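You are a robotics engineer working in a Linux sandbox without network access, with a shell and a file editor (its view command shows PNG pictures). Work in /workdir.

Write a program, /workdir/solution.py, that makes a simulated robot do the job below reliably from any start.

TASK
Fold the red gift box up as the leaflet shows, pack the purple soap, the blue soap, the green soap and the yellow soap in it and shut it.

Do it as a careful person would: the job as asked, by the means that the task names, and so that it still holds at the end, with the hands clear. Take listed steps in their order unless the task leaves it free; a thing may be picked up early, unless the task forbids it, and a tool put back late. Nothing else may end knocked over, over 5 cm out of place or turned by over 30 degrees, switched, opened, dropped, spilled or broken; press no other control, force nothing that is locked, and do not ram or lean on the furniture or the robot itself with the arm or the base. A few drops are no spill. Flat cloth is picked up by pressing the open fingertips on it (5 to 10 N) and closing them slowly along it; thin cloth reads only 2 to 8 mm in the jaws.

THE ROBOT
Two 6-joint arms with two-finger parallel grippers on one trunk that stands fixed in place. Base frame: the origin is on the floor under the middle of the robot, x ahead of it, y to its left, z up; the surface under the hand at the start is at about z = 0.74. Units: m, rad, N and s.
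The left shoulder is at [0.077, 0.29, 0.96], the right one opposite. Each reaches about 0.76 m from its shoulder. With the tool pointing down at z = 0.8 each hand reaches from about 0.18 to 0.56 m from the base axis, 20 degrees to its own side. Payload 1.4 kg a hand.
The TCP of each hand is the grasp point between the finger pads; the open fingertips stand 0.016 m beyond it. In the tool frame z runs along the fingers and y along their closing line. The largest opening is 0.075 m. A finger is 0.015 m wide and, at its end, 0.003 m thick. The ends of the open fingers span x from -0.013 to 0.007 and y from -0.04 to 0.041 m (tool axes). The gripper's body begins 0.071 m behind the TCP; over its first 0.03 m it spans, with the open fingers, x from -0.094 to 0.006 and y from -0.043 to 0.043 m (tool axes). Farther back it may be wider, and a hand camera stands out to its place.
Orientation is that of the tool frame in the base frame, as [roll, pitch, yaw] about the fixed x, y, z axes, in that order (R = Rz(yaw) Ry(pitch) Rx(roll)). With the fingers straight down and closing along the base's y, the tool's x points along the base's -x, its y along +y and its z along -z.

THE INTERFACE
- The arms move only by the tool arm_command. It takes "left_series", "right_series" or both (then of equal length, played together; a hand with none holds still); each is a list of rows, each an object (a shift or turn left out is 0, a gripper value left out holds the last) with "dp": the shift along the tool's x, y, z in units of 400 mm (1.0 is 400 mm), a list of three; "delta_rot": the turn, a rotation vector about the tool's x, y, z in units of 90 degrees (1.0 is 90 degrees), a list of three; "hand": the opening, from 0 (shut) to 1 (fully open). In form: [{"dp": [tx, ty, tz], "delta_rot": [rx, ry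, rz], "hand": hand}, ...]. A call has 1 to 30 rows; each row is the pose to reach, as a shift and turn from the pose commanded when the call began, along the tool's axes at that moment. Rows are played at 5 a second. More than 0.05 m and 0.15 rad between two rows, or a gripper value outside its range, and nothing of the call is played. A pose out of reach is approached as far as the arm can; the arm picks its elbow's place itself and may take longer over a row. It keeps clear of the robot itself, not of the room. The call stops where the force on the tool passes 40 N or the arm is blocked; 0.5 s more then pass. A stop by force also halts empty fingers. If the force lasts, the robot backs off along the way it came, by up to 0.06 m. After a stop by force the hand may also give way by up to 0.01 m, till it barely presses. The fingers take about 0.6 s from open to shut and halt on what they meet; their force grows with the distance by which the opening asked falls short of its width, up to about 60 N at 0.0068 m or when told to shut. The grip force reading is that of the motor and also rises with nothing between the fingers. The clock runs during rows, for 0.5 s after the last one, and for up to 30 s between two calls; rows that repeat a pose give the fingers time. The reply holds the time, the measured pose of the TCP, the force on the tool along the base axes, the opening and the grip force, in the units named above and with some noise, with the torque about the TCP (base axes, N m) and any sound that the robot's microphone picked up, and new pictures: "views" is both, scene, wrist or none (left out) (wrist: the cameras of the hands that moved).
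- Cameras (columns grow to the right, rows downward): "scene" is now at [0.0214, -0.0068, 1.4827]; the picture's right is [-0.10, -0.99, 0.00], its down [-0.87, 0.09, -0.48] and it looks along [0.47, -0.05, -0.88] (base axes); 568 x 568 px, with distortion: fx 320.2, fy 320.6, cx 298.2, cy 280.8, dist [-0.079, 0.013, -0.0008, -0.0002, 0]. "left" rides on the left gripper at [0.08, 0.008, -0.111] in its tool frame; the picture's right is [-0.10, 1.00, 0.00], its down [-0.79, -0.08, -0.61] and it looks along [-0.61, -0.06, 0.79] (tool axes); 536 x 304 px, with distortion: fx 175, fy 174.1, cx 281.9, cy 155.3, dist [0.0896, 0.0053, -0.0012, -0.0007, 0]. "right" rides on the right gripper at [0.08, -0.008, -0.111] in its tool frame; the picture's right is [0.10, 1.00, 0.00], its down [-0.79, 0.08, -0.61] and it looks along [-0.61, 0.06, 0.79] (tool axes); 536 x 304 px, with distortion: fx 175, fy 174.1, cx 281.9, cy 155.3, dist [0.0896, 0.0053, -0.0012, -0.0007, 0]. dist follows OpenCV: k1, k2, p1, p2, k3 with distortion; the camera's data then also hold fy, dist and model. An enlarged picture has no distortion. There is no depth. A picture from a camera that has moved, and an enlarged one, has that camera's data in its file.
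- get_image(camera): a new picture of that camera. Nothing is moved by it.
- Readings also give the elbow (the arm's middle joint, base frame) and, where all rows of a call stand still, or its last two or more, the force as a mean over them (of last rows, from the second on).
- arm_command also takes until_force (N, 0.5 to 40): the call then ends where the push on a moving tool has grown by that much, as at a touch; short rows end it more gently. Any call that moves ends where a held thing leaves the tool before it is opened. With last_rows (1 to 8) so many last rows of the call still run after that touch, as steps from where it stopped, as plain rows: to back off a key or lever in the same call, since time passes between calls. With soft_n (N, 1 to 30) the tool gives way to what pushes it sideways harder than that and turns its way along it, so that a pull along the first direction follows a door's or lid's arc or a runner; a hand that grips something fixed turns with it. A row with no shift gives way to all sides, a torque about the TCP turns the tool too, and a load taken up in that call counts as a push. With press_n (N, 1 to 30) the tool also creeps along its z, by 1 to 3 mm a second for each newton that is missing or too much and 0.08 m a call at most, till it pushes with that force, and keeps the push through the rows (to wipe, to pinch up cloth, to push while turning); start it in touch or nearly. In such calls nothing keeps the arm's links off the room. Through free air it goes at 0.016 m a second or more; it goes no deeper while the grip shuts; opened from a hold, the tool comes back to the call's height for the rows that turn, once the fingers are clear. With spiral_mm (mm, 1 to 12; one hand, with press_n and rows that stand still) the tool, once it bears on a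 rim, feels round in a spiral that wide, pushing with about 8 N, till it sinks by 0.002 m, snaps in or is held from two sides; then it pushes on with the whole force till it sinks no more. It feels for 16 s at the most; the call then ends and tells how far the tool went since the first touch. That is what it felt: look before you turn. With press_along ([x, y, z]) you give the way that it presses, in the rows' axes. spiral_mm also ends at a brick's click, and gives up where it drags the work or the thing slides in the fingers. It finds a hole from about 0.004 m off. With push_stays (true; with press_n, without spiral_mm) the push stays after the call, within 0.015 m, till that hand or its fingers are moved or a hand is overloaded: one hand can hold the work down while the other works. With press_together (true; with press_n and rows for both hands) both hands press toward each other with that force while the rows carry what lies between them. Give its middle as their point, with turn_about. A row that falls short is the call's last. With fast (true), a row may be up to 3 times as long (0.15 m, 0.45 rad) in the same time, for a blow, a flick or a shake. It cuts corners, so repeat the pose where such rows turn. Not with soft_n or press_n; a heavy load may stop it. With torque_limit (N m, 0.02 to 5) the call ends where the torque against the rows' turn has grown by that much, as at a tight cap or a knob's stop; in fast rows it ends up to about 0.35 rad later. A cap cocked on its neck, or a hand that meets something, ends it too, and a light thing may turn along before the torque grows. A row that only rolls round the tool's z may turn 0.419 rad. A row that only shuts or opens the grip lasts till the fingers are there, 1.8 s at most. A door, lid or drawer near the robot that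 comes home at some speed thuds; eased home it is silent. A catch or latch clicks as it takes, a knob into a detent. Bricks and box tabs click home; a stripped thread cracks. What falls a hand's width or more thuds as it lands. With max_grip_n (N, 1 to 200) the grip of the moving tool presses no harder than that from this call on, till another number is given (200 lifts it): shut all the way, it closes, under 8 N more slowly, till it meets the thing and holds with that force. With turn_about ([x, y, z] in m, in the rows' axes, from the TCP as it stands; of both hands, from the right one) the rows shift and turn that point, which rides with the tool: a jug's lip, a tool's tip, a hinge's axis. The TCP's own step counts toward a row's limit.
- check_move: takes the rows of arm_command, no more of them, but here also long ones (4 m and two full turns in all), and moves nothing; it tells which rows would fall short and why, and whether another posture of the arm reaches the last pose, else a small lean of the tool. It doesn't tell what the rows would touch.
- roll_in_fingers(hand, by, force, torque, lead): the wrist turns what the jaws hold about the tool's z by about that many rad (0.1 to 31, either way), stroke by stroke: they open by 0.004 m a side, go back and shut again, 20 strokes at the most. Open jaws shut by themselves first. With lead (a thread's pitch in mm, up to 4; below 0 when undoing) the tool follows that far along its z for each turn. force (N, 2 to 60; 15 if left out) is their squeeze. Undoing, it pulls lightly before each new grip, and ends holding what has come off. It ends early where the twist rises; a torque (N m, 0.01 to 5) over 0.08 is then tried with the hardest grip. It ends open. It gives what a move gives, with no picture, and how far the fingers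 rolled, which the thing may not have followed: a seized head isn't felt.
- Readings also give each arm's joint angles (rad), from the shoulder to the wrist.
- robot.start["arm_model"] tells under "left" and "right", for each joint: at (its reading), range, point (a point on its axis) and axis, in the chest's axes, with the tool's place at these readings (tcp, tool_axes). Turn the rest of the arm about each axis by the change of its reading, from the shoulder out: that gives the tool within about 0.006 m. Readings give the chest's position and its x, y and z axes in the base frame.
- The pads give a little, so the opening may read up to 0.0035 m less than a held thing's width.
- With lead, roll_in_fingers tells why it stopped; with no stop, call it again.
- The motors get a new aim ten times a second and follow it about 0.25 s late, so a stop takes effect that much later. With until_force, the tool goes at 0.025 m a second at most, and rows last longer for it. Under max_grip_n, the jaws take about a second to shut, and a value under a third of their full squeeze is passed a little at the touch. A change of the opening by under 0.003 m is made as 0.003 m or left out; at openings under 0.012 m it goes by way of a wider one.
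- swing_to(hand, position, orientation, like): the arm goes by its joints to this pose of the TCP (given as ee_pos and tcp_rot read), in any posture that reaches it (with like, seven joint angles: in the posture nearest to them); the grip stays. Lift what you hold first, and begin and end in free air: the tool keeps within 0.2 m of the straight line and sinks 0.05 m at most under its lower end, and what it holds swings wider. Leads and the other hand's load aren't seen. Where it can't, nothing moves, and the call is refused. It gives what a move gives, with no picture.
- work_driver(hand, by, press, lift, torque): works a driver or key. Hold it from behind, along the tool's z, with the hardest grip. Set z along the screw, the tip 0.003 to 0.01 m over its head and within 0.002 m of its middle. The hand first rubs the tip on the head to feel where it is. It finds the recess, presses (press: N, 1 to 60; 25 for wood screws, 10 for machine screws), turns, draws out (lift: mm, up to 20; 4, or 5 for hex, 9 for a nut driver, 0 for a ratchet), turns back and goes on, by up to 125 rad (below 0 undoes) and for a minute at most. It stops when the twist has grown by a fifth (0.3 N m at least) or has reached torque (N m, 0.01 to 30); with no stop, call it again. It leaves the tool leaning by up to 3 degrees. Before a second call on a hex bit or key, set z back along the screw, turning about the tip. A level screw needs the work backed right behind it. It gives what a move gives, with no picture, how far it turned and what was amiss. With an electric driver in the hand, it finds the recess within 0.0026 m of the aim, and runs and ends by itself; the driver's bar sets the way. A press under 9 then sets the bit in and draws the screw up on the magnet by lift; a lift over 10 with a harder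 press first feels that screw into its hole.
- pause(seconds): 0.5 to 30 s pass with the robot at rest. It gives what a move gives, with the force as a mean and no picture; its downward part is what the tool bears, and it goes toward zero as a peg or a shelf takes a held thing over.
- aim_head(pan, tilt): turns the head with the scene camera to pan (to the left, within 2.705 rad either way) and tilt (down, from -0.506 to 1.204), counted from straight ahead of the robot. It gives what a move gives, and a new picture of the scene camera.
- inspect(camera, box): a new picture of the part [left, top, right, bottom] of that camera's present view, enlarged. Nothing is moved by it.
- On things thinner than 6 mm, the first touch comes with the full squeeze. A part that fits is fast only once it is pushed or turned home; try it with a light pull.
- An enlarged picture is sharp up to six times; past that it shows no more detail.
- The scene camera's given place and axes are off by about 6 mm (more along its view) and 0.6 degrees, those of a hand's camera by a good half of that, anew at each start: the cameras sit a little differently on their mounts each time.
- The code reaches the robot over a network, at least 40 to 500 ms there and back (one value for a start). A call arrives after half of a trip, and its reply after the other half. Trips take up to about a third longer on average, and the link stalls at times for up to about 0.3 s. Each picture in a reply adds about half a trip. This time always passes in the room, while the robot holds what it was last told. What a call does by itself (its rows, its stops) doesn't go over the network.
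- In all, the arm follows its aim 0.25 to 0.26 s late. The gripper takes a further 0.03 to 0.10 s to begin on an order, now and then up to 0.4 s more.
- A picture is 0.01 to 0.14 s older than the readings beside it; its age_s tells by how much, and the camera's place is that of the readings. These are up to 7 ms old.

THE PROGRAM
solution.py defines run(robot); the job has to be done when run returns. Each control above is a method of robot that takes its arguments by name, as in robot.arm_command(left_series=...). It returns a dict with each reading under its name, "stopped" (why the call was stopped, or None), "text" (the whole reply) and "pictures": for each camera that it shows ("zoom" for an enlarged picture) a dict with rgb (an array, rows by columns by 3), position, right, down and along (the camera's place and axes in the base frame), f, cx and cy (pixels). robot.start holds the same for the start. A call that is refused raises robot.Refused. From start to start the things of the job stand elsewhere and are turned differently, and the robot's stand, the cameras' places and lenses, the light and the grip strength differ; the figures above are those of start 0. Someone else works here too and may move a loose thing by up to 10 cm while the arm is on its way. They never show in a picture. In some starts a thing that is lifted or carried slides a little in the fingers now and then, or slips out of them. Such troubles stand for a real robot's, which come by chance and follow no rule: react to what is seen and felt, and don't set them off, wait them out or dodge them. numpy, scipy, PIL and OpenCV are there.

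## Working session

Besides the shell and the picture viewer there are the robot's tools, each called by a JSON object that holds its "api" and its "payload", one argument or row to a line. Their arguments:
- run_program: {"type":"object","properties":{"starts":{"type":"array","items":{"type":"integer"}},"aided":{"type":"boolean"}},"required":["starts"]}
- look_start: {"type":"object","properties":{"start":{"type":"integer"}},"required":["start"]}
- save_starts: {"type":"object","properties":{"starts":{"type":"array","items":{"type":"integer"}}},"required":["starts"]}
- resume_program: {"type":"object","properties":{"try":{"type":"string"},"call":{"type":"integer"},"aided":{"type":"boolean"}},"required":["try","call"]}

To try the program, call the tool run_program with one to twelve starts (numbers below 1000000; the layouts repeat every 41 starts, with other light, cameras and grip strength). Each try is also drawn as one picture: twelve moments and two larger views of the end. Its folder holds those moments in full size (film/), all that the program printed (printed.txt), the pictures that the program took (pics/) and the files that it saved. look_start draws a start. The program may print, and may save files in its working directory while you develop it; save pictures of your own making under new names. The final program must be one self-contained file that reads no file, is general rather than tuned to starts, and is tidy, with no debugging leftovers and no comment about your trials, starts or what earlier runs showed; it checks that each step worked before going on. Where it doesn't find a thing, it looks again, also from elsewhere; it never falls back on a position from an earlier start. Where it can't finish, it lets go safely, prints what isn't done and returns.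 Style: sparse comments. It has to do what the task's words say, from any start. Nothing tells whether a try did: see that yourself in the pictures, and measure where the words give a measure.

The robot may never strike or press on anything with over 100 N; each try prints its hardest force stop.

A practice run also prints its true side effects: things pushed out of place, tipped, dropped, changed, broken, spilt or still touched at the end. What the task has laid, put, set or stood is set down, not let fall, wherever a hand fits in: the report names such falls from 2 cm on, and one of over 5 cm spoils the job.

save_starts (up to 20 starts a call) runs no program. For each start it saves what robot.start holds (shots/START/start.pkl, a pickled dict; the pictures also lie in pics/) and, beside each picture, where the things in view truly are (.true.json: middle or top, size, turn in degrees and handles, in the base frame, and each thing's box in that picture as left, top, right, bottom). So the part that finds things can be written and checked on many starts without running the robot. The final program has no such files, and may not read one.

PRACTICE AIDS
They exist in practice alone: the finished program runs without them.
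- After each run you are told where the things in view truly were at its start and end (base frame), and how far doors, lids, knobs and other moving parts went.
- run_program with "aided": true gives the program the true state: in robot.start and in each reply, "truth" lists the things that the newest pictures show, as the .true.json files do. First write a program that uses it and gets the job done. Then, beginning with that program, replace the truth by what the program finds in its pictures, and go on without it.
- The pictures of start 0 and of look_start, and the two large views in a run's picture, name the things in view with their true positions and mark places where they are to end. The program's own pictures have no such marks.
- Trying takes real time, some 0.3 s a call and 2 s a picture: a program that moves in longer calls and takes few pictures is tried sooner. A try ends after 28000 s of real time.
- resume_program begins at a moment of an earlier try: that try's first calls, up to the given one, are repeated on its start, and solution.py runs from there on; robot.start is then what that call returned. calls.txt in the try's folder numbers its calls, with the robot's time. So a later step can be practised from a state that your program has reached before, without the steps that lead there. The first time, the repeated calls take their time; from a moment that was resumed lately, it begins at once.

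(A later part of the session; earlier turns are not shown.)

```bash
cd /workdir && cat src/h_strokes.py
```

```text
# Strokes are laid out for a box at HOME, each for many ways of holding the hand at once.
LEVEL, EVERY_WAY = EX + EY, EX + EY + UP


class Path:
    def __init__(self, liking, line=0):
        self.liking, self.line = liking, line + 0 * liking
        self.poses, self.loads, self.openings, self.boxes = [], [], [], []
        self.marks, self.steered, self.grips = {}, {}, {}

    def add(self, T, opening, box, force=(0, 0, 0), at=None, mark=None, times=1, steer=None, grip=None):
        """A pose, with the force that the hand is to exert there at the given point.
        Along the axes given by steer, the force is then adjusted till the hand is there."""
        tip = T[:, :3, 3]
        force = force + 0 * tip
        if grip:
            self.grips[len(self.poses)] = grip
        self.poses += [T] * times
        self.loads += [np.c_[force, np.cross((tip if at is None else at) - tip, force)]] * times
        self.openings += [opening] * times
        self.boxes += [box] * times
        if mark:
            self.marks[len(self.poses)] = mark
        if steer is not None:
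            self.steered[len(self.poses)] = steer

    def row_of(self, wanted):
        return next((row for row, mark in self.marks.items() if mark == wanted), None)

    def attitudes(self):
        return self.poses[:, len(self.boxes) // 2, :3, :3]

    def stack(self):
        self.poses, self.loads = np.stack(self.poses, 1), np.stack(self.loads, 1)
        self.openings = np.array(self.openings)
        return self

    def finish(self, moving, most, rng, allowed=True):
        """Drops the ways in which the hand would run into the table or the box."""
        self.stack()
        self.spare = np.where(allowed, 99.0, -1.0) + 0 * self.liking
        for i in spaced(len(self.boxes), 12):
            left = self.spare > 0
            P = hand_spheres(self.poses[left, i], self.openings[i])
            spare = off_things(P, [TOP] + self.boxes[i].blocks(moving), True) / MM
            self.spare[left] = np.minimum(self.spare[left], spare * 3)
        keep = rng.permutation(np.flatnonzero(self.spare > 0))[:most]
        for name in ("poses", "loads", "spare", "liking", "line"):
            setattr(self, name, getattr(self, name)[keep])
        self.keys = key_steps(self.poses[:20], self.loads[:20]) if len(keep) else []
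        return self


def spaced(n, most):
    return np.unique(np.linspace(0, n - 1, most).round().astype(int))


def key_steps(poses, loads):
    """The few steps that differ most from each other."""
    look = np.concatenate([poses[..., :3, 3], poses[..., :3, 2] * 0.2, poses[..., :3, 0] * 0.1, loads[..., :3] * 0.003], -1)
    unlike = np.linalg.norm(look[:, :, None] - look[:, None], axis=-1).mean(0)
    keys = list(np.unravel_index(np.argmax(unlike), unlike.shape))
    while len(keys) < 6 and unlike[keys].min(0).max() > 0.025:
        keys.append(np.argmax(unlike[keys].min(0)))
    return keys


class Job:
    """What one hand does to some panels while the other holds the box, and how they should stand after it."""

    def __init__(self, work, helper, moving, after):
        self.work, self.helper, self.moving, self.after = work, helper, moving, after
        latch = work.row_of("latch")
        self.keys = np.unique([*work.keys, *helper.keys, *((latch, latch + 1) if latch else ())]).astype(int)
        self.corners = np.concatenate([work.boxes[i].corners() for i in spaced(len(work.boxes), 8)])


def leaning(rng, count, most):
    way, yaw = rng.uniform(0, 2 * np.pi, (2, count))
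    lean = most * DEG * np.sqrt(rng.uniform(0, 1, count))
    return frame(np.c_[np.sin(lean) * np.cos(way), np.sin(lean) * np.sin(way), -np.cos(lean)],
                 np.c_[np.cos(yaw), np.sin(yaw), 0 * yaw])


def lean_of(R):
    return np.arccos(np.clip(-R[..., 2, 2], -1, 1)) / DEG


def astride(out, lean, tilt, flip):
    """A hand whose jaws close across a crease: its axes, the way to its outer finger, the way down its pads
    and the offset from the lowest corner of the fingertips to their middle."""
    lean = (lean + 0 * tilt)[:, None] * DEG
    down, across = -(UP * np.cos(lean) + out * np.sin(lean)), out * np.cos(lean) - UP * np.sin(lean)
    R = frame(down, flip[:, None] * np.cross(UP, out)) @ turn(tilt[:, None] * DEG * EY)
    return R, across, down, -down * 0.007 * np.abs(np.sin(tilt * DEG))[:, None]


def finger_edges():
    up = np.arange(0, 67, 3.0)
    thick = np.interp(up, [0, 15, 30, 48, 66], [3, 6, 12, 20, 27])
    straight, slanted = 7 + up / 33, -7 - np.interp(up, [0, 15, 30, 66], [0, 14, 29, 62])
    return MM * np.concatenate([np.c_[x, y * thick, -up] for x, y in ((straight, 0), (straight, 1), (slanted, 0), (slanted, 0.8))])


ONE_FINGER = finger_edges()
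SHUT_FINGERS = np.r_[ONE_FINGER, ONE_FINGER * [1, -1, 1]]


def against(box, name, T, points):
    """Brings the hand along the panel's normal until it touches the outer face. Returns poses and contacts."""
    F, (middle, half) = box.frames[name], EXTENT[name]
    local = inv(F) @ T
    P = points @ np.swapaxes(local[:, :3, :3], 1, 2) + local[:, None, :3, 3]
    height = np.where((np.abs(P[..., :2] - middle[:2, 3]) < half[:2]).all(-1), P[..., 2], P[..., 2] - 0.03)
    contact = P[np.arange(len(P)), np.argmax(height, 1)]
    depth = contact[:, 2:] + HALF_CARD
    return shifted(T, -depth * F[:3, 2]), apply(F, contact - depth * UP)


def resting(points, R):
    """Poses in which the lowest corner of the shut fingertips just touches these points."""
    return pose(points + UP * (np.abs(R[:, 2, :2]) @ [0.007, 0.003])[:, None], R)


def pin(work, low, high, press, rng, across=EX):
    """Shut fingertips that hold the card on the table against the other hand's push.
    At a latch, they go to the top of the front wall in between."""
    latch, count = work.row_of("latch"), len(work.boxes)
    R = leaning(rng, 8000 if latch else 1600, 55)
    spot = np.c_[rng.uniform(low, high, (len(R), 2)) * MM, np.full(len(R), TABLE + 2 * HALF_CARD)]
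    T = resting(spot, R)
    path = Path(-lean_of(R) / 20, spot @ across)
    felt = work.row_of("table") or min(work.steered)
    end = -np.sign(R[:, :1, 2]) * rng.uniform(0.05, 0.082, (len(R), 1))
    for i, (box, push) in enumerate(zip(work.boxes, work.loads[..., :3].sum(0) / max(1, len(work.loads)) * LEVEL)):
        if latch and i in (latch, latch + 1):
            height, force = (51.5, 22) if i == latch else (74, 0)
            path.add(resting(box.point(0, -84, height) + end * EX, R), 0, box, -force * UP)
            continue
        first, last = (0, count) if not latch else (0, latch) if i < latch else (latch + 2, count)
        early = min(i - first, 1.7 * (last - 1 - i))
        height, force = np.interp(early, [0, 1, 2, 3], [0.04, 0.012, 0.003, 0]), np.interp(early, [2, 3, 5], [0, 5, press])
        force = min(force, np.interp(i, [felt - 1, felt + 2], [6, press]))
        path.add(shifted(T, height * UP), 0, box, -force * UP - push * max(0, 1 - 6 / (np.linalg.norm(push) + 1e-6)))
    if not latch:
        return path.finish((), 450, rng)
    crosswise, slope = np.abs(R[:, 1, 0]), -R[:, 2, 0] * np.sign(R[:, 1, 0])
    path.liking += 6 * (crosswise - 1) - 8 * np.abs(slope)
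    return path.finish((), 900, rng, (crosswise > 0.45) & (-0.2 < slope) & (slope < 0.4))


TILTS = (-40, -30, -20, -10, 0, 10, 20, 30, 40)


def seat(path, T, opening, box, out, at, squeeze, feels):
    """Brings the outer fingertip down beside a panel, feels for the table, and slides it against the edge."""
    outside = shifted(T, 0.007 * out)
    path.add(shifted(outside, 0.04 * UP + 0.008 * out), opening, box, times=1 if path.poses else 3)
    path.add(shifted(outside, 0.012 * UP + 0.002 * out), opening, box)
    path.add(shifted(outside, 0.005 * UP), opening, box, steer=EVERY_WAY)
    for force in feels:
        path.add(outside, opening, box, -force * UP, at, "table", 2)
    for down, inward in ((5, 0.5), (4, 1), (3, 1.1)):
        path.add(T, opening, box, -down * UP * bool(feels) - inward * squeeze * out, at)


def prise(path, box, names, edge_on_panel, out, tilt, flip):
    """A flat panel is too stiff for friction alone. So the inner fingertip bears on the card beside it,
    the jaws squeeze its edge, and the hand rolls it up."""
    edge = apply(box.but(dict.fromkeys(names, 0)).frames[names[-1]], edge_on_panel)
    shares, goal, heel = ([1], 27, 0.018) if len(names) == 1 else ([0, 0.57, 0.43], 57, 0.023)
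    span = edge_on_panel[0, 0] + heel
    heel = edge - span * out + 2 * HALF_CARD * UP

    def held(outer, lean, opening):
        R, across, _, rise = astride(out, lean, tilt, flip)
        return pose(outer - across * opening / 2 + rise, R)

    def row(T, opening, X, on_heel, on_edge, **more):
        down = on_heel + on_edge
        path.add(T, opening, X, -down * UP - 9 * out, heel + (edge - heel) * on_edge / down, **more)

    seat(path, held(edge, 7, span), span, box, out, edge, 8, (4, 13))
    row(held(edge, 4.8, span), span, box, 3, 4)
    row(held(edge, 2.6, span), span, box, 7, 4, mark="press")
    row(held(edge, 2.6, span), span, box, 17, 3, mark="press")
    row(held(edge, 2.6, span), span - 0.012, box, 17, 3, mark="press", times=10, grip=18)
    for angle in (0.5, 3, *range(7, goal + 1, 5)):
        X = box.but(zip(names, angle * np.array(shares)))
        outer = apply(X.frames[names[-1]], edge_on_panel)
        line = (outer - heel)[0]
        T = held(outer, -np.arctan2(line[2], line @ out) / DEG, np.linalg.norm(line))
        row(T, span - 0.012 - 0.008 * (angle > 32), X, 19, -min(6, angle / 2.5) * shares[-1] ** 0.5,
            mark="press" if angle in (12, 32) else None)
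    T = held(edge + UP * 0.02 + 0.004 * out, -8, span + 0.006)
    path.add(T, span + 0.007, X, times=2, grip=200)
    path.add(shifted(T, 0.015 * UP + 0.004 * out), span + 0.007, box)


def lever(box, names, length, angles, moment, leans, alongs, rng, finish):
    """The outer pad, pressed against a panel's free edge, lifts it by friction and folds it over."""
    name, out = names[-1], np.cross(box.frames[names[0]][:3, 1], UP)
    flip, which, tilt, along = every((1, -1), range(len(leans)), TILTS, alongs)
    first, last = np.array(leans, float)[which.astype(int)].T
    edge_on_panel = MM * np.c_[length + 0 * along, along, -1.5 + 0 * along]
    line = apply(box.frames[name], edge_on_panel) @ np.cross(UP, out)
    path = Path(-np.abs(first - 12) / 6 - np.abs(tilt) / 14 - np.abs(along - np.mean(alongs)) / 40, line)
    if apply(box.frames[name], edge_on_panel[0])[2] < TABLE + 0.007:
        prise(path, box, names, edge_on_panel, out, tilt, flip)
    start, top = sum(angles[0]), max(sum(angles[-1]), 100)
    squeeze, steps = np.interp(start, [0, 7, 40], [9, 7, 2]), []
    for state in angles:
        X, angle = box.but(zip(names, state)), sum(state)
        F = X.frames[name]
        R, across, down, rise = astride(out, first + (last - first) * max(0, angle - 60) / (top - 60), tilt, flip)
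        opening = np.interp(angle, [30, 80], [0.05, 0.03])
        edge = apply(F, edge_on_panel)
        if not steps:
            below = min(0.014, edge[0, 2] - TABLE)
        depth = np.interp(angle - start, [25, 60], [below, 0.012]) if start > 3 else below
        on_edge = (across @ F[:3, 0] > 0)[:, None]
        tip = edge + depth * np.where(on_edge, down, -F[:3, 0])
        at = np.where(on_edge, edge, tip)
        push = moment(angle) / ((at - F[:3, 3]) @ F[:3, :1]) * min(1, (angle - start) / (14 + 0.5 * start))
        force = push * F[:3, 2] - np.interp(angle - start, [20, 60], [squeeze, 1 if start > 3 else 6]) * F[:3, 0]
        steps.append((pose(tip - across * opening / 2 + rise, R), opening, X, force, at))
    T, opening, X, _, at = steps[0]
    seat(path, T, opening, X, out, at, squeeze, (4, 13) if start < 3 else (5,) if below < 0.014 else ())
    for down in (2, 0.6):
        path.add(T, opening, X, -down * UP - 1.1 * squeeze * out, at)
    check = start < 30
    for state, step in zip(angles[1:], steps[1:]):
        if check and sum(state) >= start + 21:
            path.add(*step, "held", steer=UP)
            check = False
        elif sum(state) > start + 30 and start > 3:
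            path.add(*step, "deepest" if state is angles[-1] else None, steer=EVERY_WAY)
        else:
            path.add(*step)
    for T, opening, X, _, _ in steps[::-1][:finish]:
        path.add(T, opening, X)
    path.add(shifted(T, 0.025 * UP + 0.008 * out), opening, X)
    path.add(shifted(T, 0.045 * UP + 0.012 * out), opening, X, times=3)
    return path.finish(names, 250, rng)


def rising(start, goal):
    start = start if start >= 9 else 7
    early = [start + a for a in (0, 2, 5, 9, 15, 21, 28, 35) if start + a < goal and (start < 30 or a % 15 == 0)]
    return [(a,) for a in early + [a for a in (55, 70, 85, 100, 114, 127, 138, 148, 162) if early[-1] + 5 < a < goal - 5] + [goal]]


LEANS = (15, 0), (8, 0), (8, -10)


def fold_side(box, name, rng):
    def moment(angle):
        return np.interp(angle, [25, 60, 130, 138, 146, 155], [0.26, 0.13, 0.2, 0.36, 0.55, 0.62])

    work = lever(box, [name], 48.2, rising(box.angles[name], 157), moment, LEANS, (-35, 0, 35), rng, 7)
    after = {name: 86, "front ear" + name[-1]: -32, "back ear" + name[-1]: -32}
    return Job(work, pin(work, (-40, -55), (40, 55), 17, rng, box.frames[name][:3, 1]), [name], after)


def fold_wing(box, name, rng):
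    def moment(angle):
        return np.interp(angle, [25, 60, 160, 172], [0.22, 0.12, 0.2, 0.35])

    alongs = np.sign(FLAT[name][1, 1]) * np.array([-8, 14, 36])
    work = lever(box, [name], 40, rising(box.angles[name], 172), moment, LEANS, alongs, rng, 7)
    return Job(work, pin(work, (-45, 190), (45, 275), 17, rng, box.frames[name][:3, 1]), [name], {name: 96})


def fold_flap(box, name, rng):
    def moment(angle):
        return np.interp(angle, [25, 60], [0.22, 0.12])

    work = lever(box, [name], 38.8, rising(box.angles[name], 122), moment, LEANS, (-30, 0, 30), rng, 4)
    return Job(work, pin(work, (-50, 145), (50, 240), 17, rng, -EX), [name], {name: 68})


def raise_front(box, name, rng):
    names = ["front", "rim", "inner"]
    now = np.array([box.angles[n] for n in names])
    way = np.array([(0, 0, 0), (1, 1, 1), (2, 2, 2), (4, 4, 4), (8, 8, 7), (12, 13, 10), (18, 20, 12), (27, 26, 12),
                    (42, 30, 11), (57, 32, 10), (72, 32, 10), (84, 32, 10)])
    way = list(way + np.linspace(1, 0, len(way))[:, None] * (now if now @ [2, 1, 1] > 9 else [0, 7, 4]))
    work = lever(box, names, 44.6, way, lambda angle: 0.12, ((15, 0), (8, 0), (8, -15)), (-18, 0, 18), rng, 4)
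    return Job(work, pin(work, (-42, -10), (42, 70), 17, rng), names, {"front": 38, "rim": 25, "inner": 5})


def roll_front(box, name, rng):
    """The inner finger rolls the wall's top over the ears; then both fingers take the double wall."""
    names = ["front", "rim", "inner"]
    flip, lean, tilt, along = every((1, -1), (-8, 0, 10), TILTS, (-46, -23, 0, 23, 46))
    path = Path(-np.abs(lean) / 8 - np.abs(tilt) / 16)
    now = np.minimum([box.angles[n] for n in names], [82, 46, 108])
    # Three angles, how far from its crease the inner wall is touched, the opening and the push.
    # The front wall leans out a little meanwhile, or it would jam the sides as their ears draw them upright.
    way = [(0, 0, 0, 34, 60, 0), ((now[0] + 88) / 2, 0, 0, 34, 60, 1), (88, 16, 18, 34, 60, 2), (88, 22, 40, 33, 60, 3),
           (85, 26, 60, 32, 60, 4), (83, 29, 72, 31, 58, 4.5), (82, 32, 82, 30, 55, 5), (82, 38, 92, 30, 48, 5),
           (83, 42, 100, 32, 42, 4.5), (85, 46, 108, 34, 35, 4)]
    for *state, reach, opening, push in way:
        state = np.maximum(state, now)
        X, opening = box.but(zip(names, state)), opening * MM
        F = X.frames["inner"]
        R, across, _, rise = astride(-EY, lean * np.interp(sum(state[1:]), [90, 140], [1, 0]), tilt, flip)
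        T = pose(apply(F, MM * np.c_[reach + 0 * along, along, 0 * along]) + across * opening / 2 + rise, R)
        inward = np.c_[np.ones(len(R)), -np.sign(dot(R[..., 1], across)), np.ones(len(R))]
        T, at = against(X, "inner", T, (ONE_FINGER + EY * opening / 2) * inward[:, None])
        if not path.poses:
            path.add(shifted(T, 0.04 * UP - 0.02 * EY), opening, X, times=3)
            path.add(shifted(T, -0.008 * EY - 0.012 * F[:3, 2]), opening, X, times=2, steer=EVERY_WAY)
        path.add(T, opening, X, push * F[:3, 2], at, times=1 + (push > 4), steer=EVERY_WAY if push > 4 else None)
    X = box.but(zip(names, (90, 90, 90)))
    for opening, height in ((27, 17), (20, 15), (15.5, 15), (12.1, 15)):
        T = pose(X.point(0, opening / 2 - 88, height) + along[:, None] * MM * F[:3, 1] + rise, R)
        path.add(T, opening * MM, X, times=2)
    path.add(T, opening * MM, X, -3 * UP, mark="latch", times=5)
    path.add(T, opening * MM, X, -3 * UP, times=7)
    path.add(T, 0.034, X, times=3)
    for height in (0.02, 0.045, 0.065, 0.065, 0.065):
        path.add(shifted(T, height * UP), 0.034, X)
    work = path.finish(names + ["front ear+", "front ear-"], 250, rng)
    helper = pin(work, (-65, 10), (65, 70), 17, rng, 0 * EX)
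    return Job(work, helper, names, {"front": 89.4, "rim": 80, "inner": 100, "front ear+": 90, "front ear-": 90,
                                     "side+": 89, "side-": 89})


def sweep(box, name, middle, swing):
    """The steps of shut fingers round an ear, and for which ways of holding them only their tips will touch it.
    Until the sides are locked, the touch has to be low down."""
    front = name.startswith("front")
    goal, height = (145, -0.01) if front else (176, 0.004)
    start, steps, sure = box.angles[name], [], True
    for share in np.linspace(0, 1, 15):
        angle = start + (goal - start) * share
        X = box.but({name: angle})
        F, R = X.frames[name], turn(swing * (share - 0.5)) @ middle
        axes = F[:3, :3] * [1, np.sign(F[2, 1]), 1]
        along, up, ahead = np.moveaxis(SHUT_FINGERS @ np.swapaxes(R, 1, 2) @ axes, -1, 0)
        tips = (SHUT_FINGERS[:, 2] > -0.022) & (up < 0.012)
        lead = np.where(tips, ahead, -1).max(1, keepdims=True)
        weight = tips * np.exp((ahead - lead) / 0.003)
        radius = 0.039 - (weight * along).sum(1, keepdims=True) / weight.sum(1, keepdims=True)
        overhang = (-0.05 if front and angle < 50 else 0.55) * np.maximum(up - 0.007, 0)
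        sure &= ~(~tips & (along + radius < 0.066) & (up + height < 0.029) & (ahead > lead + overhang)).any(1)
        T = pose(F[:3, 3] + np.c_[radius, height + 0 * lead, -HALF_CARD - lead] @ axes.T, R)
        push = np.interp(angle, [130, 175], [1.8, 3.4]) * min(1, (angle - start) / 20)
        steps.append((T, 0, X, push * F[:3, 2], F[:3, 3] + axes @ [0.039, height, -HALF_CARD]))
    return steps, sure


def fold_ear(box, name, rng):
    front, ways = name.startswith("front"), []
    for batch in range(14 if front else 3):
        middle = leaning(rng, 2500, 50)
        swing = rng.normal(0, [0.2, 0.2, 0.7], (len(middle), 3)) * (rng.uniform(size=(len(middle), 1)) < 0.7)
        sure = sweep(box, name, middle, swing)[1]
        ways.append((middle[sure], swing[sure]))
    middle, swing = map(np.concatenate, zip(*ways))
    steps = sweep(box, name, middle, swing)[0]
    path = Path(-np.linalg.norm(swing, axis=1) - lean_of(middle) / 25)
    outside = shifted(steps[0][0], -0.009 * box.frames[name][:3, 2])
    for up in (0.05, 0.03, 0.012, 0.004, 0):
        path.add(shifted(outside, up * UP), 0, box, steer=None if up else EVERY_WAY)
    for i, step in enumerate(steps):
        path.add(*step, "deepest" if step is steps[-1] else None, steer=LEVEL if i > 6 and i % 2 == 0 else None)
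    for (T, _, X, _, _), up in zip(steps[-2::-1], (0, 0, 0, 0.005, 0.02, 0.05)):
        path.add(shifted(T, up * UP), 0, X, times=3 if up == 0.05 else 1)
    work = path.finish([name], 250, rng)
    return Job(work, pin(work, (-65, -60), (65, 60), 12, rng, 0 * EX), [name], {name: 77 if front else 96})


def raise_lid(box, name, rng):
    """The outer pad lifts the lid by its flap and swings it up."""
    flip, first, tilt, along = every((1, -1), (32, 24), TILTS, (-30, 0, 30))
    path = Path((first - 32) / 4 - np.abs(tilt) / 14 - np.abs(along) / 30, -along * MM)
    back, lid = box.angles["back"], box.angles["lid"]
    start, steps = back + lid, []
    for gain in [g for g in (0, 4, 10, 18, 27, 36, 46, 57, 68, 79, 90) if g == 0 or start + g <= 94]:
        X = box.but({"back": back + 0.1 * gain, "lid": lid + 0.9 * gain})
        F, angle = X.frames["lid"], start + gain
        R, across, down, rise = astride(EY, first + np.interp(angle, [60, 110], [0, -6]), tilt, flip)
        edge = apply(F, MM * np.c_[164.5 + 0 * along, along, -1.5 + 0 * along])
        depth = max(np.interp(angle, [30, 68], [-0.006, 0.025]), min(0.02, 0.2 * np.sin(start * DEG) - 0.006))
        on_edge = (across @ F[:3, 0] > 0)[:, None]
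        tip = edge + depth * np.where(on_edge, down, -F[:3, 0])
        force = 1.2 * min(1, gain / 14) * F[:3, 2] - np.interp(angle, [30, 60], [5, 0]) * F[:3, 0]
        steps.append((pose(tip - across * 0.036 + rise, R), 0.072, X, force, np.where(on_edge, edge, tip)))
        if gain == 0:
            slide = down
    T, opening, X, force, at = steps[0]
    for up in (0.055, 0.03, 0.012, 0.004, 0):
        path.add(shifted(T, 0.01 * EY - up * slide), opening, X, steer=None if up else EVERY_WAY)
    for share in (0.2, 0.6, 1):
        path.add(T, opening, X, share * force, at)
    for step in steps[1:]:
        path.add(*step)
    for T, opening, X, _, _ in [s for s in steps[::-1] if s[2].angles["back"] + s[2].angles["lid"] > 33]:
        path.add(T, opening, X)
    path.add(shifted(T, 0.025 * EY + 0.02 * UP), opening, X)
    path.add(shifted(T, 0.035 * EY + 0.06 * UP), opening, X, times=2)
    work = path.finish(["lid", "flap"], 250, rng)
    return Job(work, pin(work, (-50, -55), (50, 40), 14, rng, -EX), ["lid", "flap"], {"lid": 31, "back": 2})


def behind_lid(box, at, lean, tilt, along, flip):
    """Shut fingers whose tips touch the lid's outer face so far up it, and where they touch."""
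    F, R = box.frames["lid"], astride(EY, lean, tilt, flip)[0]
    touch = apply(F, MM * np.c_[at + 0 * along, along, -1.5 + 0 * along])
    ends = SHUT_FINGERS[SHUT_FINGERS[:, 2] == 0] @ np.swapaxes(R, 1, 2)
    return pose(touch - (ends @ F[:3, 2]).max(1)[:, None] * F[:3, 2], R), touch


def get_under_lid(path, box, peak, *hand):
    """The fingertips lift the lid to a peak angle, so that its edge doesn't catch on the hand behind them."""
    back, start = box.angles["back"], box.angles["back"] + box.angles["lid"]
    T = behind_lid(box, 148, *hand)[0]
    path.add(shifted(T, 0.04 * EY), 0, box, times=3)
    for angle in np.linspace(start, max(peak, start), 7):
        X = box.but({"lid": angle - back})
        at = np.interp(angle, [55, 75, 104], [148, 122, 80])
        T, touch = behind_lid(X, at, *hand)
        path.add(T, 0, X, min(1, (angle - start) / 40) * 170 / at * X.frames["lid"][:3, 2], touch)


def wedge(box, lean, tilt, along, flip):
    """Shut fingers whose tips have got under the back wall's top edge, and where they touch it."""
    R, across, _, rise = astride(EY, lean, tilt, flip)
    edge = apply(box.frames["back"], MM * np.c_[48 + 0 * along, along, -1.5 + 0 * along])
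    depth = min(0.008, edge[0, 2] - TABLE - 0.0055)
    return pose(edge - depth * (EY + UP) + across * 0.003 + rise, R), edge


def raise_back(box, name, rng):
    """Shut fingers wedge under the raised lid and push the back wall up by its top edge."""
    flip, lean, tilt, along = every((1, -1), (56, 50), TILTS, (-40, -20, 0, 20, 40))
    path = Path((lean - 56) / 3 - np.abs(tilt) / 14 - np.abs(along) / 30, -along * MM)
    start, steps = box.angles["back"], []
    for gain in [g for g in (0, 3, 6, 10, 15, 22, 30, 39, 48, 56, 62) if g == 0 or start + g <= 66]:
        back = start + gain
        X = box.but({"back": back, "lid": max(74 - back, box.angles["lid"], 42)})
        T, at = wedge(X, lean, tilt, along, flip)
        push = np.interp(gain, [0, 10], [0.3, 1]) * np.interp(back, [25, 40, 60], [8, 5, 4])
        slope = np.interp(back, [5, 10, 16, 35, 60], [-15, 12, 38, 36, 15]) * DEG
        steps.append((T, 0, X, push * (UP * np.sin(slope) - EY * np.cos(slope)), at))
    T, _, X, _, _ = steps[0]
    if start < 25:
        T = resting(T[:, :3, 3] * LEVEL + TABLE * UP, T[:, :3, :3])
    get_under_lid(path, box, 104, lean, tilt, along, flip)
    path.steered[len(path.poses)] = LEVEL
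    path.add(shifted(T, 0.012 * EY + 0.05 * UP), 0, X)
    path.add(shifted(T, 0.025 * EY + 0.02 * UP), 0, X)
    path.add(shifted(T, 0.025 * EY + 0.004 * UP), 0, X, steer=EVERY_WAY)
    if start < 25:
        path.add(shifted(T, 0.02 * EY), 0, X, -4 * UP, mark="table", times=2)
    path.add(shifted(T, 0.018 * EY), 0, X)
    path.add(shifted(T, 0.008 * EY), 0, X)
    for step in steps:
        path.add(*step, "deepest" if step is steps[-1] else None, steer=EVERY_WAY if step is steps[-1] else None)
    for T, _, X, _, _ in [s for s in steps[::-1] if s[2].angles["back"] > 25] or steps:
        path.add(T, 0, X)
    for out, up in ((0.02, 0), (0.045, 0.01), (0.07, 0.03), (0.07, 0.03)):
        path.add(shifted(T, out * EY + up * UP), 0, X)
    work = path.finish(["lid", "back"], 250, rng)
    return Job(work, pin(work, (-55, -25), (55, 35), 17, rng, -EX), ["back", "lid"], {"back": 25, "lid": 42})


def shut_lid(box, name, rng):
    """One hand stands the back wall up by its top edge and slides on up the lid, bearing it down.
    The other backs the front wall and then pushes the flap in behind it."""
    names = ["back", "lid", "flap"]
    flip, first, last, tilt, along = every((1, -1), (56, 48), (12, 26, 40), TILTS, (-20, 0, 20))
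    work = Path((first - 56) / 4 - np.abs(last - 26) / 14 - np.abs(tilt) / 14 - np.abs(along) / 15)
    back, lid = min(box.angles["back"], 60), min(box.angles["lid"], 50)

    def bear(back, lid, at, push, pull=0.0, away=0, flap=box.angles["flap"], **more):
        """The fingertips so far up the lid, pushing against it and pulling along it."""
        X = box.but({"back": back, "lid": lid, "flap": flap})
        T, touch = behind_lid(X, at, first + (last - first) * np.clip((at - 15) / 75, 0, 1), tilt, along, flip)
        work.add(shifted(T, away * np.ones(3)), 0, X, X.frames["lid"][:3, :3] @ [pull, 0, push], touch, **more)

    if back + lid < 55:
        get_under_lid(work, box, 70, first, tilt, along, flip)
    else:
        bear(back, lid, 3, 0, away=0.08 * EY + 0.012 * UP)
    bear(back, lid, 3, 0, away=0.04 * EY + 0.008 * UP)
    bear(back, lid, 3, 0, away=0.012 * EY, steer=EVERY_WAY)
    for share, at in ((0, 3), (0.2, 3), (0.4, 3), (0.6, 3), (0.78, 4), (0.92, 6), (1, 9)):
        bear(back + (90 - back) * share, lid + 4 * share, at, 1 + 3.2 * share ** 0.5, share)
    # A crease that has been bent before gives sooner.
    soft = np.clip((lid - 15) / 28, 0, 1)
    for at, early, late in ((15, 0.4, 0.08), (22, 0.55, 0.13), (30, 0.7, 0.2), (40, 0.82, 0.28), (52, 0.92, 0.4),
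                            (66, 0.97, 0.6), (82, 1, 0.8), (100, 1, 1)):
        push = min(4.5, (150 - 50 * soft) / at + 0.5)
        bear(90, lid + (69 - lid) * (late + (early - late) * soft), at, push, 0.6 * push)
    bear(90, 69, 100, 1.3, 1, mark="deepest", steer=EVERY_WAY)
    backing = len(work.poses)
    for push, flap in ((1.3, 60), (1.3, 60), (1.3, 60), (1.3, 60), (1.3, 60), (1.8, 80), (2.6, 100), (3, 110), (3, 110)):
        bear(90, 69, 100, push, push / 2, flap=flap)
    for lid, push in ((73, 5), (77, 6), (81, 6), (84, 6), (84, 5), (84, 4), (84, 4), (88, 5), (91, 7), (91, 9), (91, 9)):
        bear(90, lid, 100, push, 0.3 * push, flap=186 - lid)
    for away in (0, 0.01 * UP, 0.02 * EY + 0.05 * UP):
        bear(90, 90, 100, 0, away=away, flap=90)

    horn = leaning(rng, 8000, 48)
    P = SHUT_FINGERS @ np.swapaxes(horn, 1, 2)
    P -= P[..., 2].min(1)[:, None, None] * UP
    lead = [np.where(np.abs(P[..., 2] - z) < 0.004, P[..., 1], -1).max(1) for z in (0.003, 0.02, 0.038)]
    horn = horn[np.all([(-0.25 < slope) & (slope < 0) for slope in np.diff(lead, axis=0) / 0.0175], 0)]
    stop = turn([25 * DEG, 0, 0]) @ horn
    helper = Path(-np.abs(np.arcsin(horn[:, 0, 2])) * 4)

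    def guide(R, y, z, push=0.0, above=0):
        P = SHUT_FINGERS[SHUT_FINGERS[:, 2] == 0] @ np.swapaxes(R, 1, 2)
        tip = box.point(0, y, z) - np.c_[np.zeros(len(R)), P[..., 1].max(1), P[..., 2].min(1)]
        helper.add(pose(tip, R), 0, work.boxes[len(helper.poses)], push * EY, tip + above * MM * UP)

    for y, z in ((-115, 50), (-100, 34), (-90, 32)):
        guide(stop, y, z)
    while len(helper.poses) < backing:
        guide(stop, -88.5, 32, max(0, -0.7 * work.loads[len(helper.poses)][0, 1] - 0.5))
    guide(stop, -105, 36)
    guide(stop, -120, 58)
    for y, push in ((-122, 0), (-108, 0), (-95, 0), (-84, 1.5), (-72, 3.5), (-64, 5), (-64, 5)):
        guide(horn, y, 57, push, 15)
    for y, push in ((-67, 5), (-70, 5), (-73, 5), (-75, 3), (-85, 0), (-105, 0)):
        guide(horn, y, 57, push, 5)
    while len(helper.poses) < len(work.poses):
        guide(horn, -120, 70)
    return Job(work.finish(names, 250, rng), helper.finish(["flap", "lid"], 350, rng), names,
               {"back": 87.5, "lid": 94, "flap": 86})


STAGES = [(fold_side, ("side+", "side-")), (fold_ear, ("front ear+", "front ear-")), (raise_front, ("front",)),
          (roll_front, ("inner",)), (fold_ear, ("back ear+", "back ear-")), (fold_wing, ("wing+", "wing-")),
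          (fold_flap, ("flap",)), (raise_lid, ("lid",)), (raise_back, ("back",)), (shut_lid, ("shut",))]
```

```bash
cd /workdir && cat src/k_fold.py src/m_main.py
```

```text
class Stroke:
    """Plays one way of a path for each hand; the first hand leads. The readings tell how far its soft arm lags,
    and its force is adjusted to that."""

    def __init__(self, rig, place, *parts):
        self.rig, (self.hand, self.work, _) = rig, parts[0]
        self.helpers = [who for who, _, _ in parts[1:]]
        self.poses = {who: place @ path.poses[way] for who, path, way in parts}
        self.loads = {who: loads_at(place, path.loads[way]) for who, path, way in parts}
        self.openings = {who: path.openings for who, path, _ in parts}
        self.done, self.extra, self.grip = 1, np.zeros(3), 200

    def get_set(self):
        for who in self.helpers + [self.hand]:
            if not self.rig.travel(who, self.poses[who][0], self.openings[who][0]):
                raise Stopped

    def miss(self, hand=None):
        return (self.poses[hand or self.hand][self.done - 1] - self.rig.where(hand or self.hand))[:3, 3]

    def advance(self, end):
        pushing = self.loads[self.hand].any(1)
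        lasting = np.cumprod(pushing[self.done:end])[:, None]
        rows = {}
        for who in self.poses:
            poses, loads, openings = (v[who][self.done:end] for v in (self.poses, self.loads, self.openings))
            extra = self.extra * lasting * (1 if who == self.hand else -LEVEL)
            rows[who] = list(zip(self.rig.loaded(who, poses, loads[:, :3] + extra, loads[:, 3:]), openings))
        self.grip = self.work.grips.get(self.done, self.grip)
        if not self.rig.play(rows, max_grip_n=self.grip):
            raise Stopped
        self.done, self.extra = end, self.extra * lasting[-1]
        for who in self.helpers:
            if np.linalg.norm(self.miss(who)[:2]) > 0.012:
                raise Stopped
            self.bear(who)

    def bear(self, hand):
        """Lifts or lowers a hand a little that doesn't bear down as hard as it should."""
        wanted = -self.loads[hand][self.done - 1, 2]
        excess = self.rig.reply[hand + "_force"][2] - wanted - 2
        if wanted > 3:
            self.rig.trim[hand] += UP * (excess - np.clip(excess, -2, 2)) / 4500

    def steer(self, tolerance):
        end, axes = self.done, self.work.steered[self.done]
        push = self.loads[self.hand][end - 1, :3] * axes
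        for attempt in range(4):
            miss = self.miss() * axes
            if not push.any() and np.linalg.norm(miss) > 0.018:
                raise Stopped
            if push.any():
                self.extra += 0.8 * self.rig.force_for(self.hand, self.poses[self.hand][end - 1], miss)
                self.extra *= 8 / max(8, np.linalg.norm(self.extra))
            else:
                self.rig.trim[self.hand] = np.clip(self.rig.trim[self.hand] + 0.8 * miss, -0.015, 0.015)
            lag = miss @ unit(push) if push.any() else 2 * np.linalg.norm(miss)
            if attempt == 3 and lag > 0.014:
                raise Stopped
            if attempt == 3 or lag < tolerance:
                return
            self.done -= 1
            self.advance(end)

    def latch(self):
        """The other hand bears down on the double wall, and the leading one then pinches its tabs into their slots."""
        rig, helper, opening = self.rig, self.helpers[0], self.rig.opening[self.hand]

        def pinch():
            for width in (opening - 0.0038, opening):
                rig.play({self.hand: [(rig.aim(self.hand), width)] * 4})

        for across, force in ((0, 22), (-4, 24), (4, 24), (-8, 26), (8, 26)):
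            if not rig.clicks:
                start = shifted(self.poses[helper][self.done], across * MM * rig.box.T[:3, 1])
                press(rig, helper, start, force, meanwhile=pinch)
        self.done += 2
        rig.travel(helper, self.poses[helper][self.done])

    def play(self, last=None):
        work, last = self.work, last or len(self.work.boxes)
        while self.done < last:
            self.advance(min(stop for stop in (*work.marks, *work.steered, *work.grips, last) if stop > self.done))
            mark, miss = work.marks.get(self.done), self.miss()
            if (mark == "held" and np.linalg.norm(miss[:2]) > 0.016) or (mark == "press" and miss[2] > 0.011):
                raise Stopped
            if mark == "table":
                self.poses[self.hand] = shifted(self.poses[self.hand], -np.clip(miss[2], -0.008, 0.008) * UP)
            if mark == "press":
                self.bear(self.hand)
            if mark == "latch":
                self.latch()
            if self.done in work.steered:
                self.steer(0.002 if mark == "deepest" else 0.008)


def perform(rig, job, hand, way, helpers_way):
    """Plays a job with both hands, unless the box has moved by the time they are ready."""
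    stroke = Stroke(rig, rig.box.place, (hand, job.work, way), (OTHER[hand], job.helper, helpers_way))
    rig.clicks = 0
    try:
        stroke.get_set()
        if box_still_there(rig):
            stroke.play()
            rig.box = rig.box.but(job.after)
    except Stopped:
        rig.back_off(hand, OTHER[hand])


def press(rig, hand, start, force, shift=0 * UP, friction=0.4, meanwhile=None):
    """Shut fingertips bear down on a thing, and draw it along the table if a shift is given."""
    path, end = Path(np.zeros(1)), shifted(start, shift)

    def row(T, height=0, force=(0, 0, 0), **more):
        path.add(shifted(T, height * UP)[None], 0, None, force, **more)

    row(start, 0.022)
    row(start, 0.012)
    row(start, 0.005, steer=EVERY_WAY)
    row(start, 0, -0.4 * force * UP, mark="press", times=2)
    for share in (0.6, 0.8):
        row(start, 0, -share * force * UP)
    row(start, 0, -force * UP, mark="press", times=2)
    down = len(path.poses)
    if shift.any():
        pull = force * (friction * unit(shift) - UP)
        for i, T in enumerate(between(start, end, 0.012)):
            row(T, 0, pull, mark="press" if i % 4 == 3 else None)
        row(end, 0, pull, mark="deepest", steer=LEVEL)
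    row(end, 0, -force * UP)
    for height in (0, 0.012, 0.022):
        row(end, height)
    stroke = Stroke(rig, np.eye(4), (hand, path.stack(), 0))
    try:
        stroke.get_set()
        stroke.play(down)
        if meanwhile:
            meanwhile()
        stroke.play()
    except Stopped:
        rig.back_off(hand)


def drag_blank(rig, goal):
    shift = goal[:3, 3] - rig.box.place[:3, 3]
    spots = rig.rng.uniform(-1, 1, (800, 1)) * 0.04 * unit(shift) + rig.box.point(0, 0, 3)
    poses = resting(spots, leaning(rig.rng, len(spots), 45))
    options = []
    for hand in SIDE:
        merit = np.minimum(*(rig.merit(hand, shifted(poses, d), 0, touching=True) for d in (0 * shift, shift)))
        value = np.minimum(merit, 12) - lean_of(poses) / 8
        options.append((value.max(), hand, np.argmax(value)))
    _, hand, k = max(options)
    press(rig, hand, poses[k], 11, shift)
    rig.box = rig.box.but(T=goal @ HOME)


def ways_between(start, goal):
    """Ways for the box to slide: straight, or with the turn made earlier or later."""
    d = gap(start, goal)
    n = int(max(np.linalg.norm(d[:3]) / 0.02, abs(d[5]) / 0.07)) + 4
    t = np.linspace(0, 1, n)
    return [pose(start[:3, 3] + np.outer(shift, d[:3]), turn(np.outer(spin, d[3:])) @ start[:3, :3])
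            for shift, spin in ((t, t), (t, t ** 3), (t ** 3, t), (t ** 0.4, t ** 4), (t ** 4, t ** 0.4))]


def way_for_box(room, box, goal, soaps):
    """The clearest of those ways and its clearance."""
    rim = rim_of(box.but(T=HOME))
    blocks = room.fixtures + ROBOT_BLOCKS[1:] + list(soaps)
    ways = ways_between(box.place, goal)
    spare = [min(0.015, distances(np.array([apply(T, rim) for T in way[1:]]), blocks).min()) for way in ways]
    return ways[np.argmax(spare)], max(spare)


def wall_grips(box):
    """Ways to take the box at HOME by an upright wall."""
    grips, likings = [], []
    flip, tilt, along = every((1, -1), TILTS, (-0.04, 0, 0.04))
    for name in ("side+", "side-", "front") if folded(box, "inner") else ("side+", "side-"):
        if 55 < box.angles[name] < 110:
            F = box.but(T=HOME).frames[name]
            R = frame(-F[:3, 0], flip[:, None] * F[:3, 1]) @ turn(tilt[:, None] * DEG * EY)
            height = 0.027 + 0.007 * np.abs(np.sin(tilt * DEG))
            grips.append(pose(apply(F, np.c_[height, along, 0 * along + 0.0034 * (name == "front")]), R))
            likings.append(-np.abs(tilt) / 15 - np.abs(along) * 20)
    return np.concatenate(grips), np.concatenate(likings)


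def tow_box(rig, goal):
    """Takes the box by a wall and slides it as far toward the goal as one hand can."""
    way = way_for_box(rig.room, rig.box, goal, rig.room.soap_blocks(rig.inside()))[0]
    grips, liking = wall_grips(rig.box)
    options = []
    for hand in SIDE:
        merit = rig.merit(hand, shifted(way[0] @ grips, 0.04 * UP), 0.03)
        for n, place in enumerate(way):
            box = rig.box.but(T=place @ HOME)
            merit = np.minimum(merit, rig.merit(hand, place @ grips, 0.025, box, False, rig.inside() if n else (), True) + 3)
            value = np.where(merit > 2, np.minimum(merit, 10) + liking + 40 * n / len(way), -99)
            options.append((value.max(), hand, np.argmax(value), n))
    value, hand, k, n = max(options)
    if value < -90 or n < 1:
        raise Failed("no hand can move the box")
    first, last = way[0] @ grips[k], way[n] @ grips[k]
    rig.travel(hand, shifted(first, 0.04 * UP), 0.025)
    if box_still_there(rig):
        rows = [shifted(first, 0.02 * UP), first, first] + [(first, 0)] * 3 + list(way[1:n + 1] @ grips[k])
        rows += [last] * 2 + [(last, 0.022)] * 3 + [shifted(last, 0.02 * UP), shifted(last, 0.045 * UP)]
        if not rig.play({hand: rows}):
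            rig.back_off(hand)
        rig.note(rig.box.but(T=way[n] @ HOME))
    rig.stand_aside(hand)


def move_box(rig, goal):
    lag = np.zeros(6)
    for attempt in range(4):
        (tow_box if can_turn(rig.box) else drag_blank)(rig, nudged(goal, lag))
        expected = rig.box.place
        see_box(rig)
        d = gap(rig.box.place, goal)
        if np.linalg.norm(d[:2]) < 0.012 and (abs(d[5]) < 4 * DEG or not can_turn(rig.box)):
            return
        lag = np.clip(gap(rig.box.place, expected) * [1, 1, 0, 0, 0, 0.2], -0.02, 0.02) * [1, 1, 0, 0, 0, 5]


def nominal_jobs():
    box, jobs = Box(HOME), {}
    for name, make in MAKERS.items():
        while not folded(box, name):
            jobs[name] = make(box, name, np.random.default_rng(0))
            box = box.but(jobs[name].after)
    return jobs


def plan_places(rig, jobs):
    """Goes through all jobs in thought, as if the soaps were not there. Gives for each job the box before it
    and the points that the box and the fingers will pass."""
    box, plan, names = rig.box, {}, list(jobs)
    while names:
        pair = [name for name in names[:2] if name[:-1] == names[0][:-1]]
        ways = {name: best_way(rig, jobs[name], box.place, thorough=True) for name in pair}
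        name, passed = next((name for name in pair if ways[name][0] >= GOOD), None), []
        if name is None:
            name = names[0]
            place = find_place(rig, [jobs[name] for name in names], box)
            if place is None:
                raise Failed(f"there is no place on the table where the {name} can be folded")
            passed += [box.but(T=T @ HOME).footprint() for T in way_for_box(rig.room, box, place, ())[0]]
            box = box.but(T=place @ HOME)
            ways[name] = best_way(rig, jobs[name], place, thorough=True)
        job, (_, _, way, helpers_way) = jobs[name], ways[name]
        for path, k in ((job.work, way), (job.helper, helpers_way)):
            passed.append(hand_spheres(box.place @ path.poses[k], path.openings).reshape(-1, 3))
        passed = np.concatenate(passed + [box.footprint()])
        plan[name], box = (box, passed[passed[:, 2] < TABLE + 0.04]), box.but(job.after)
        names.remove(name)
    return plan
ENOUGH = {"side": 80, "front ear": 68, "front": 22, "back ear": 89, "wing": 88, "flap": 52, "back": 19}
MAKERS = {name: make for make, names in STAGES for name in names}


def folded(box, name, tries=0):
    angles = box.angles
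    if name == "inner":
        return angles["front"] > 80 and angles["rim"] + angles["inner"] > 150
    if name == "lid":
        return angles["back"] + angles["lid"] >= 23 - 2 * min(tries, 3)
    if name == "shut":
        return angles["back"] > 80 and angles["back"] + angles["lid"] > 173
    return angles[name] >= ENOUGH[name.rstrip("+-")] - 3 * min(tries, 3)


def get_ready(rig, name, jobs, plan, tried=()):
    """Clears the way, and moves the box if the job can't be done well where it is. Returns the job and how to do it."""
    ahead = list(plan)[list(plan).index(name):]
    for attempt in range(4):
        if name != "shut":
            later = np.concatenate([plan[n][1] for n in ahead[:-1]])
            clear_the_table(rig, plan[name][1], later, plan["shut"][0].but(T=plan["back"][0].T))
        job = MAKERS[name](rig.box.but(T=HOME), name, np.random.default_rng(len(tried)))
        for R in tried:
            job.work.liking -= 2 * np.exp(-((job.work.attitudes() - R) ** 2).sum((1, 2)) / 0.3)
        soaps = rig.room.soap_blocks(rig.inside())
        score, *way = best_way(rig, job, rig.box.place, soaps, True)
        if score >= GOOD - 4 * attempt and way[0]:
            return job, way

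        def allowed(place):
            return way_for_box(rig.room, rig.box, place, soaps)[1] > 0.003

        place = plan[name][0].place
        if attempt or not allowed(place) or best_way(rig, job, place, soaps, True)[0] < max(GOOD - 2, score + 1):
            place = find_place(rig, [job] + [jobs[n] for n in ahead[1:]], rig.box, soaps, allowed)
        if place is not None and np.abs(gap(place, rig.box.place) * [1, 1, 0, 0, 0, 0.2]).max() > 0.012:
            move_box(rig, place)
    raise Failed(f"there is no way to fold the {name}")


def fold(rig, name, jobs, plan):
    tried = []
    while not folded(rig.box, name, len(tried)):
        if len(tried) == 9:
            raise Failed(f"the {name} does not stay folded")
        job, (hand, way, helpers_way) = get_ready(rig, name, jobs, plan, tried)
        earlier = {name: rig.box.angles[name] for name in job.after}
        perform(rig, job, hand, way, helpers_way)
        look(rig, earlier)
        tried.append(job.work.attitudes()[way])


def do_the_job(rig):
    survey(rig)
    look(rig)
    for hand in SIDE:
        calibrate(rig, hand)
    jobs = nominal_jobs()
    plan = plan_places(rig, jobs)
    for name in list(plan)[:-1]:
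        fold(rig, name, jobs, plan)
    pack(rig)
    fold(rig, "shut", jobs, plan)


def run(robot):
    rig = Rig(robot)
    try:
        do_the_job(rig)
        print("The box is folded, packed and shut.")
    except (Failed, robot.Refused) as trouble:
        print(f"Not done: {trouble}.")
        rig.back_off(*SIDE)
```

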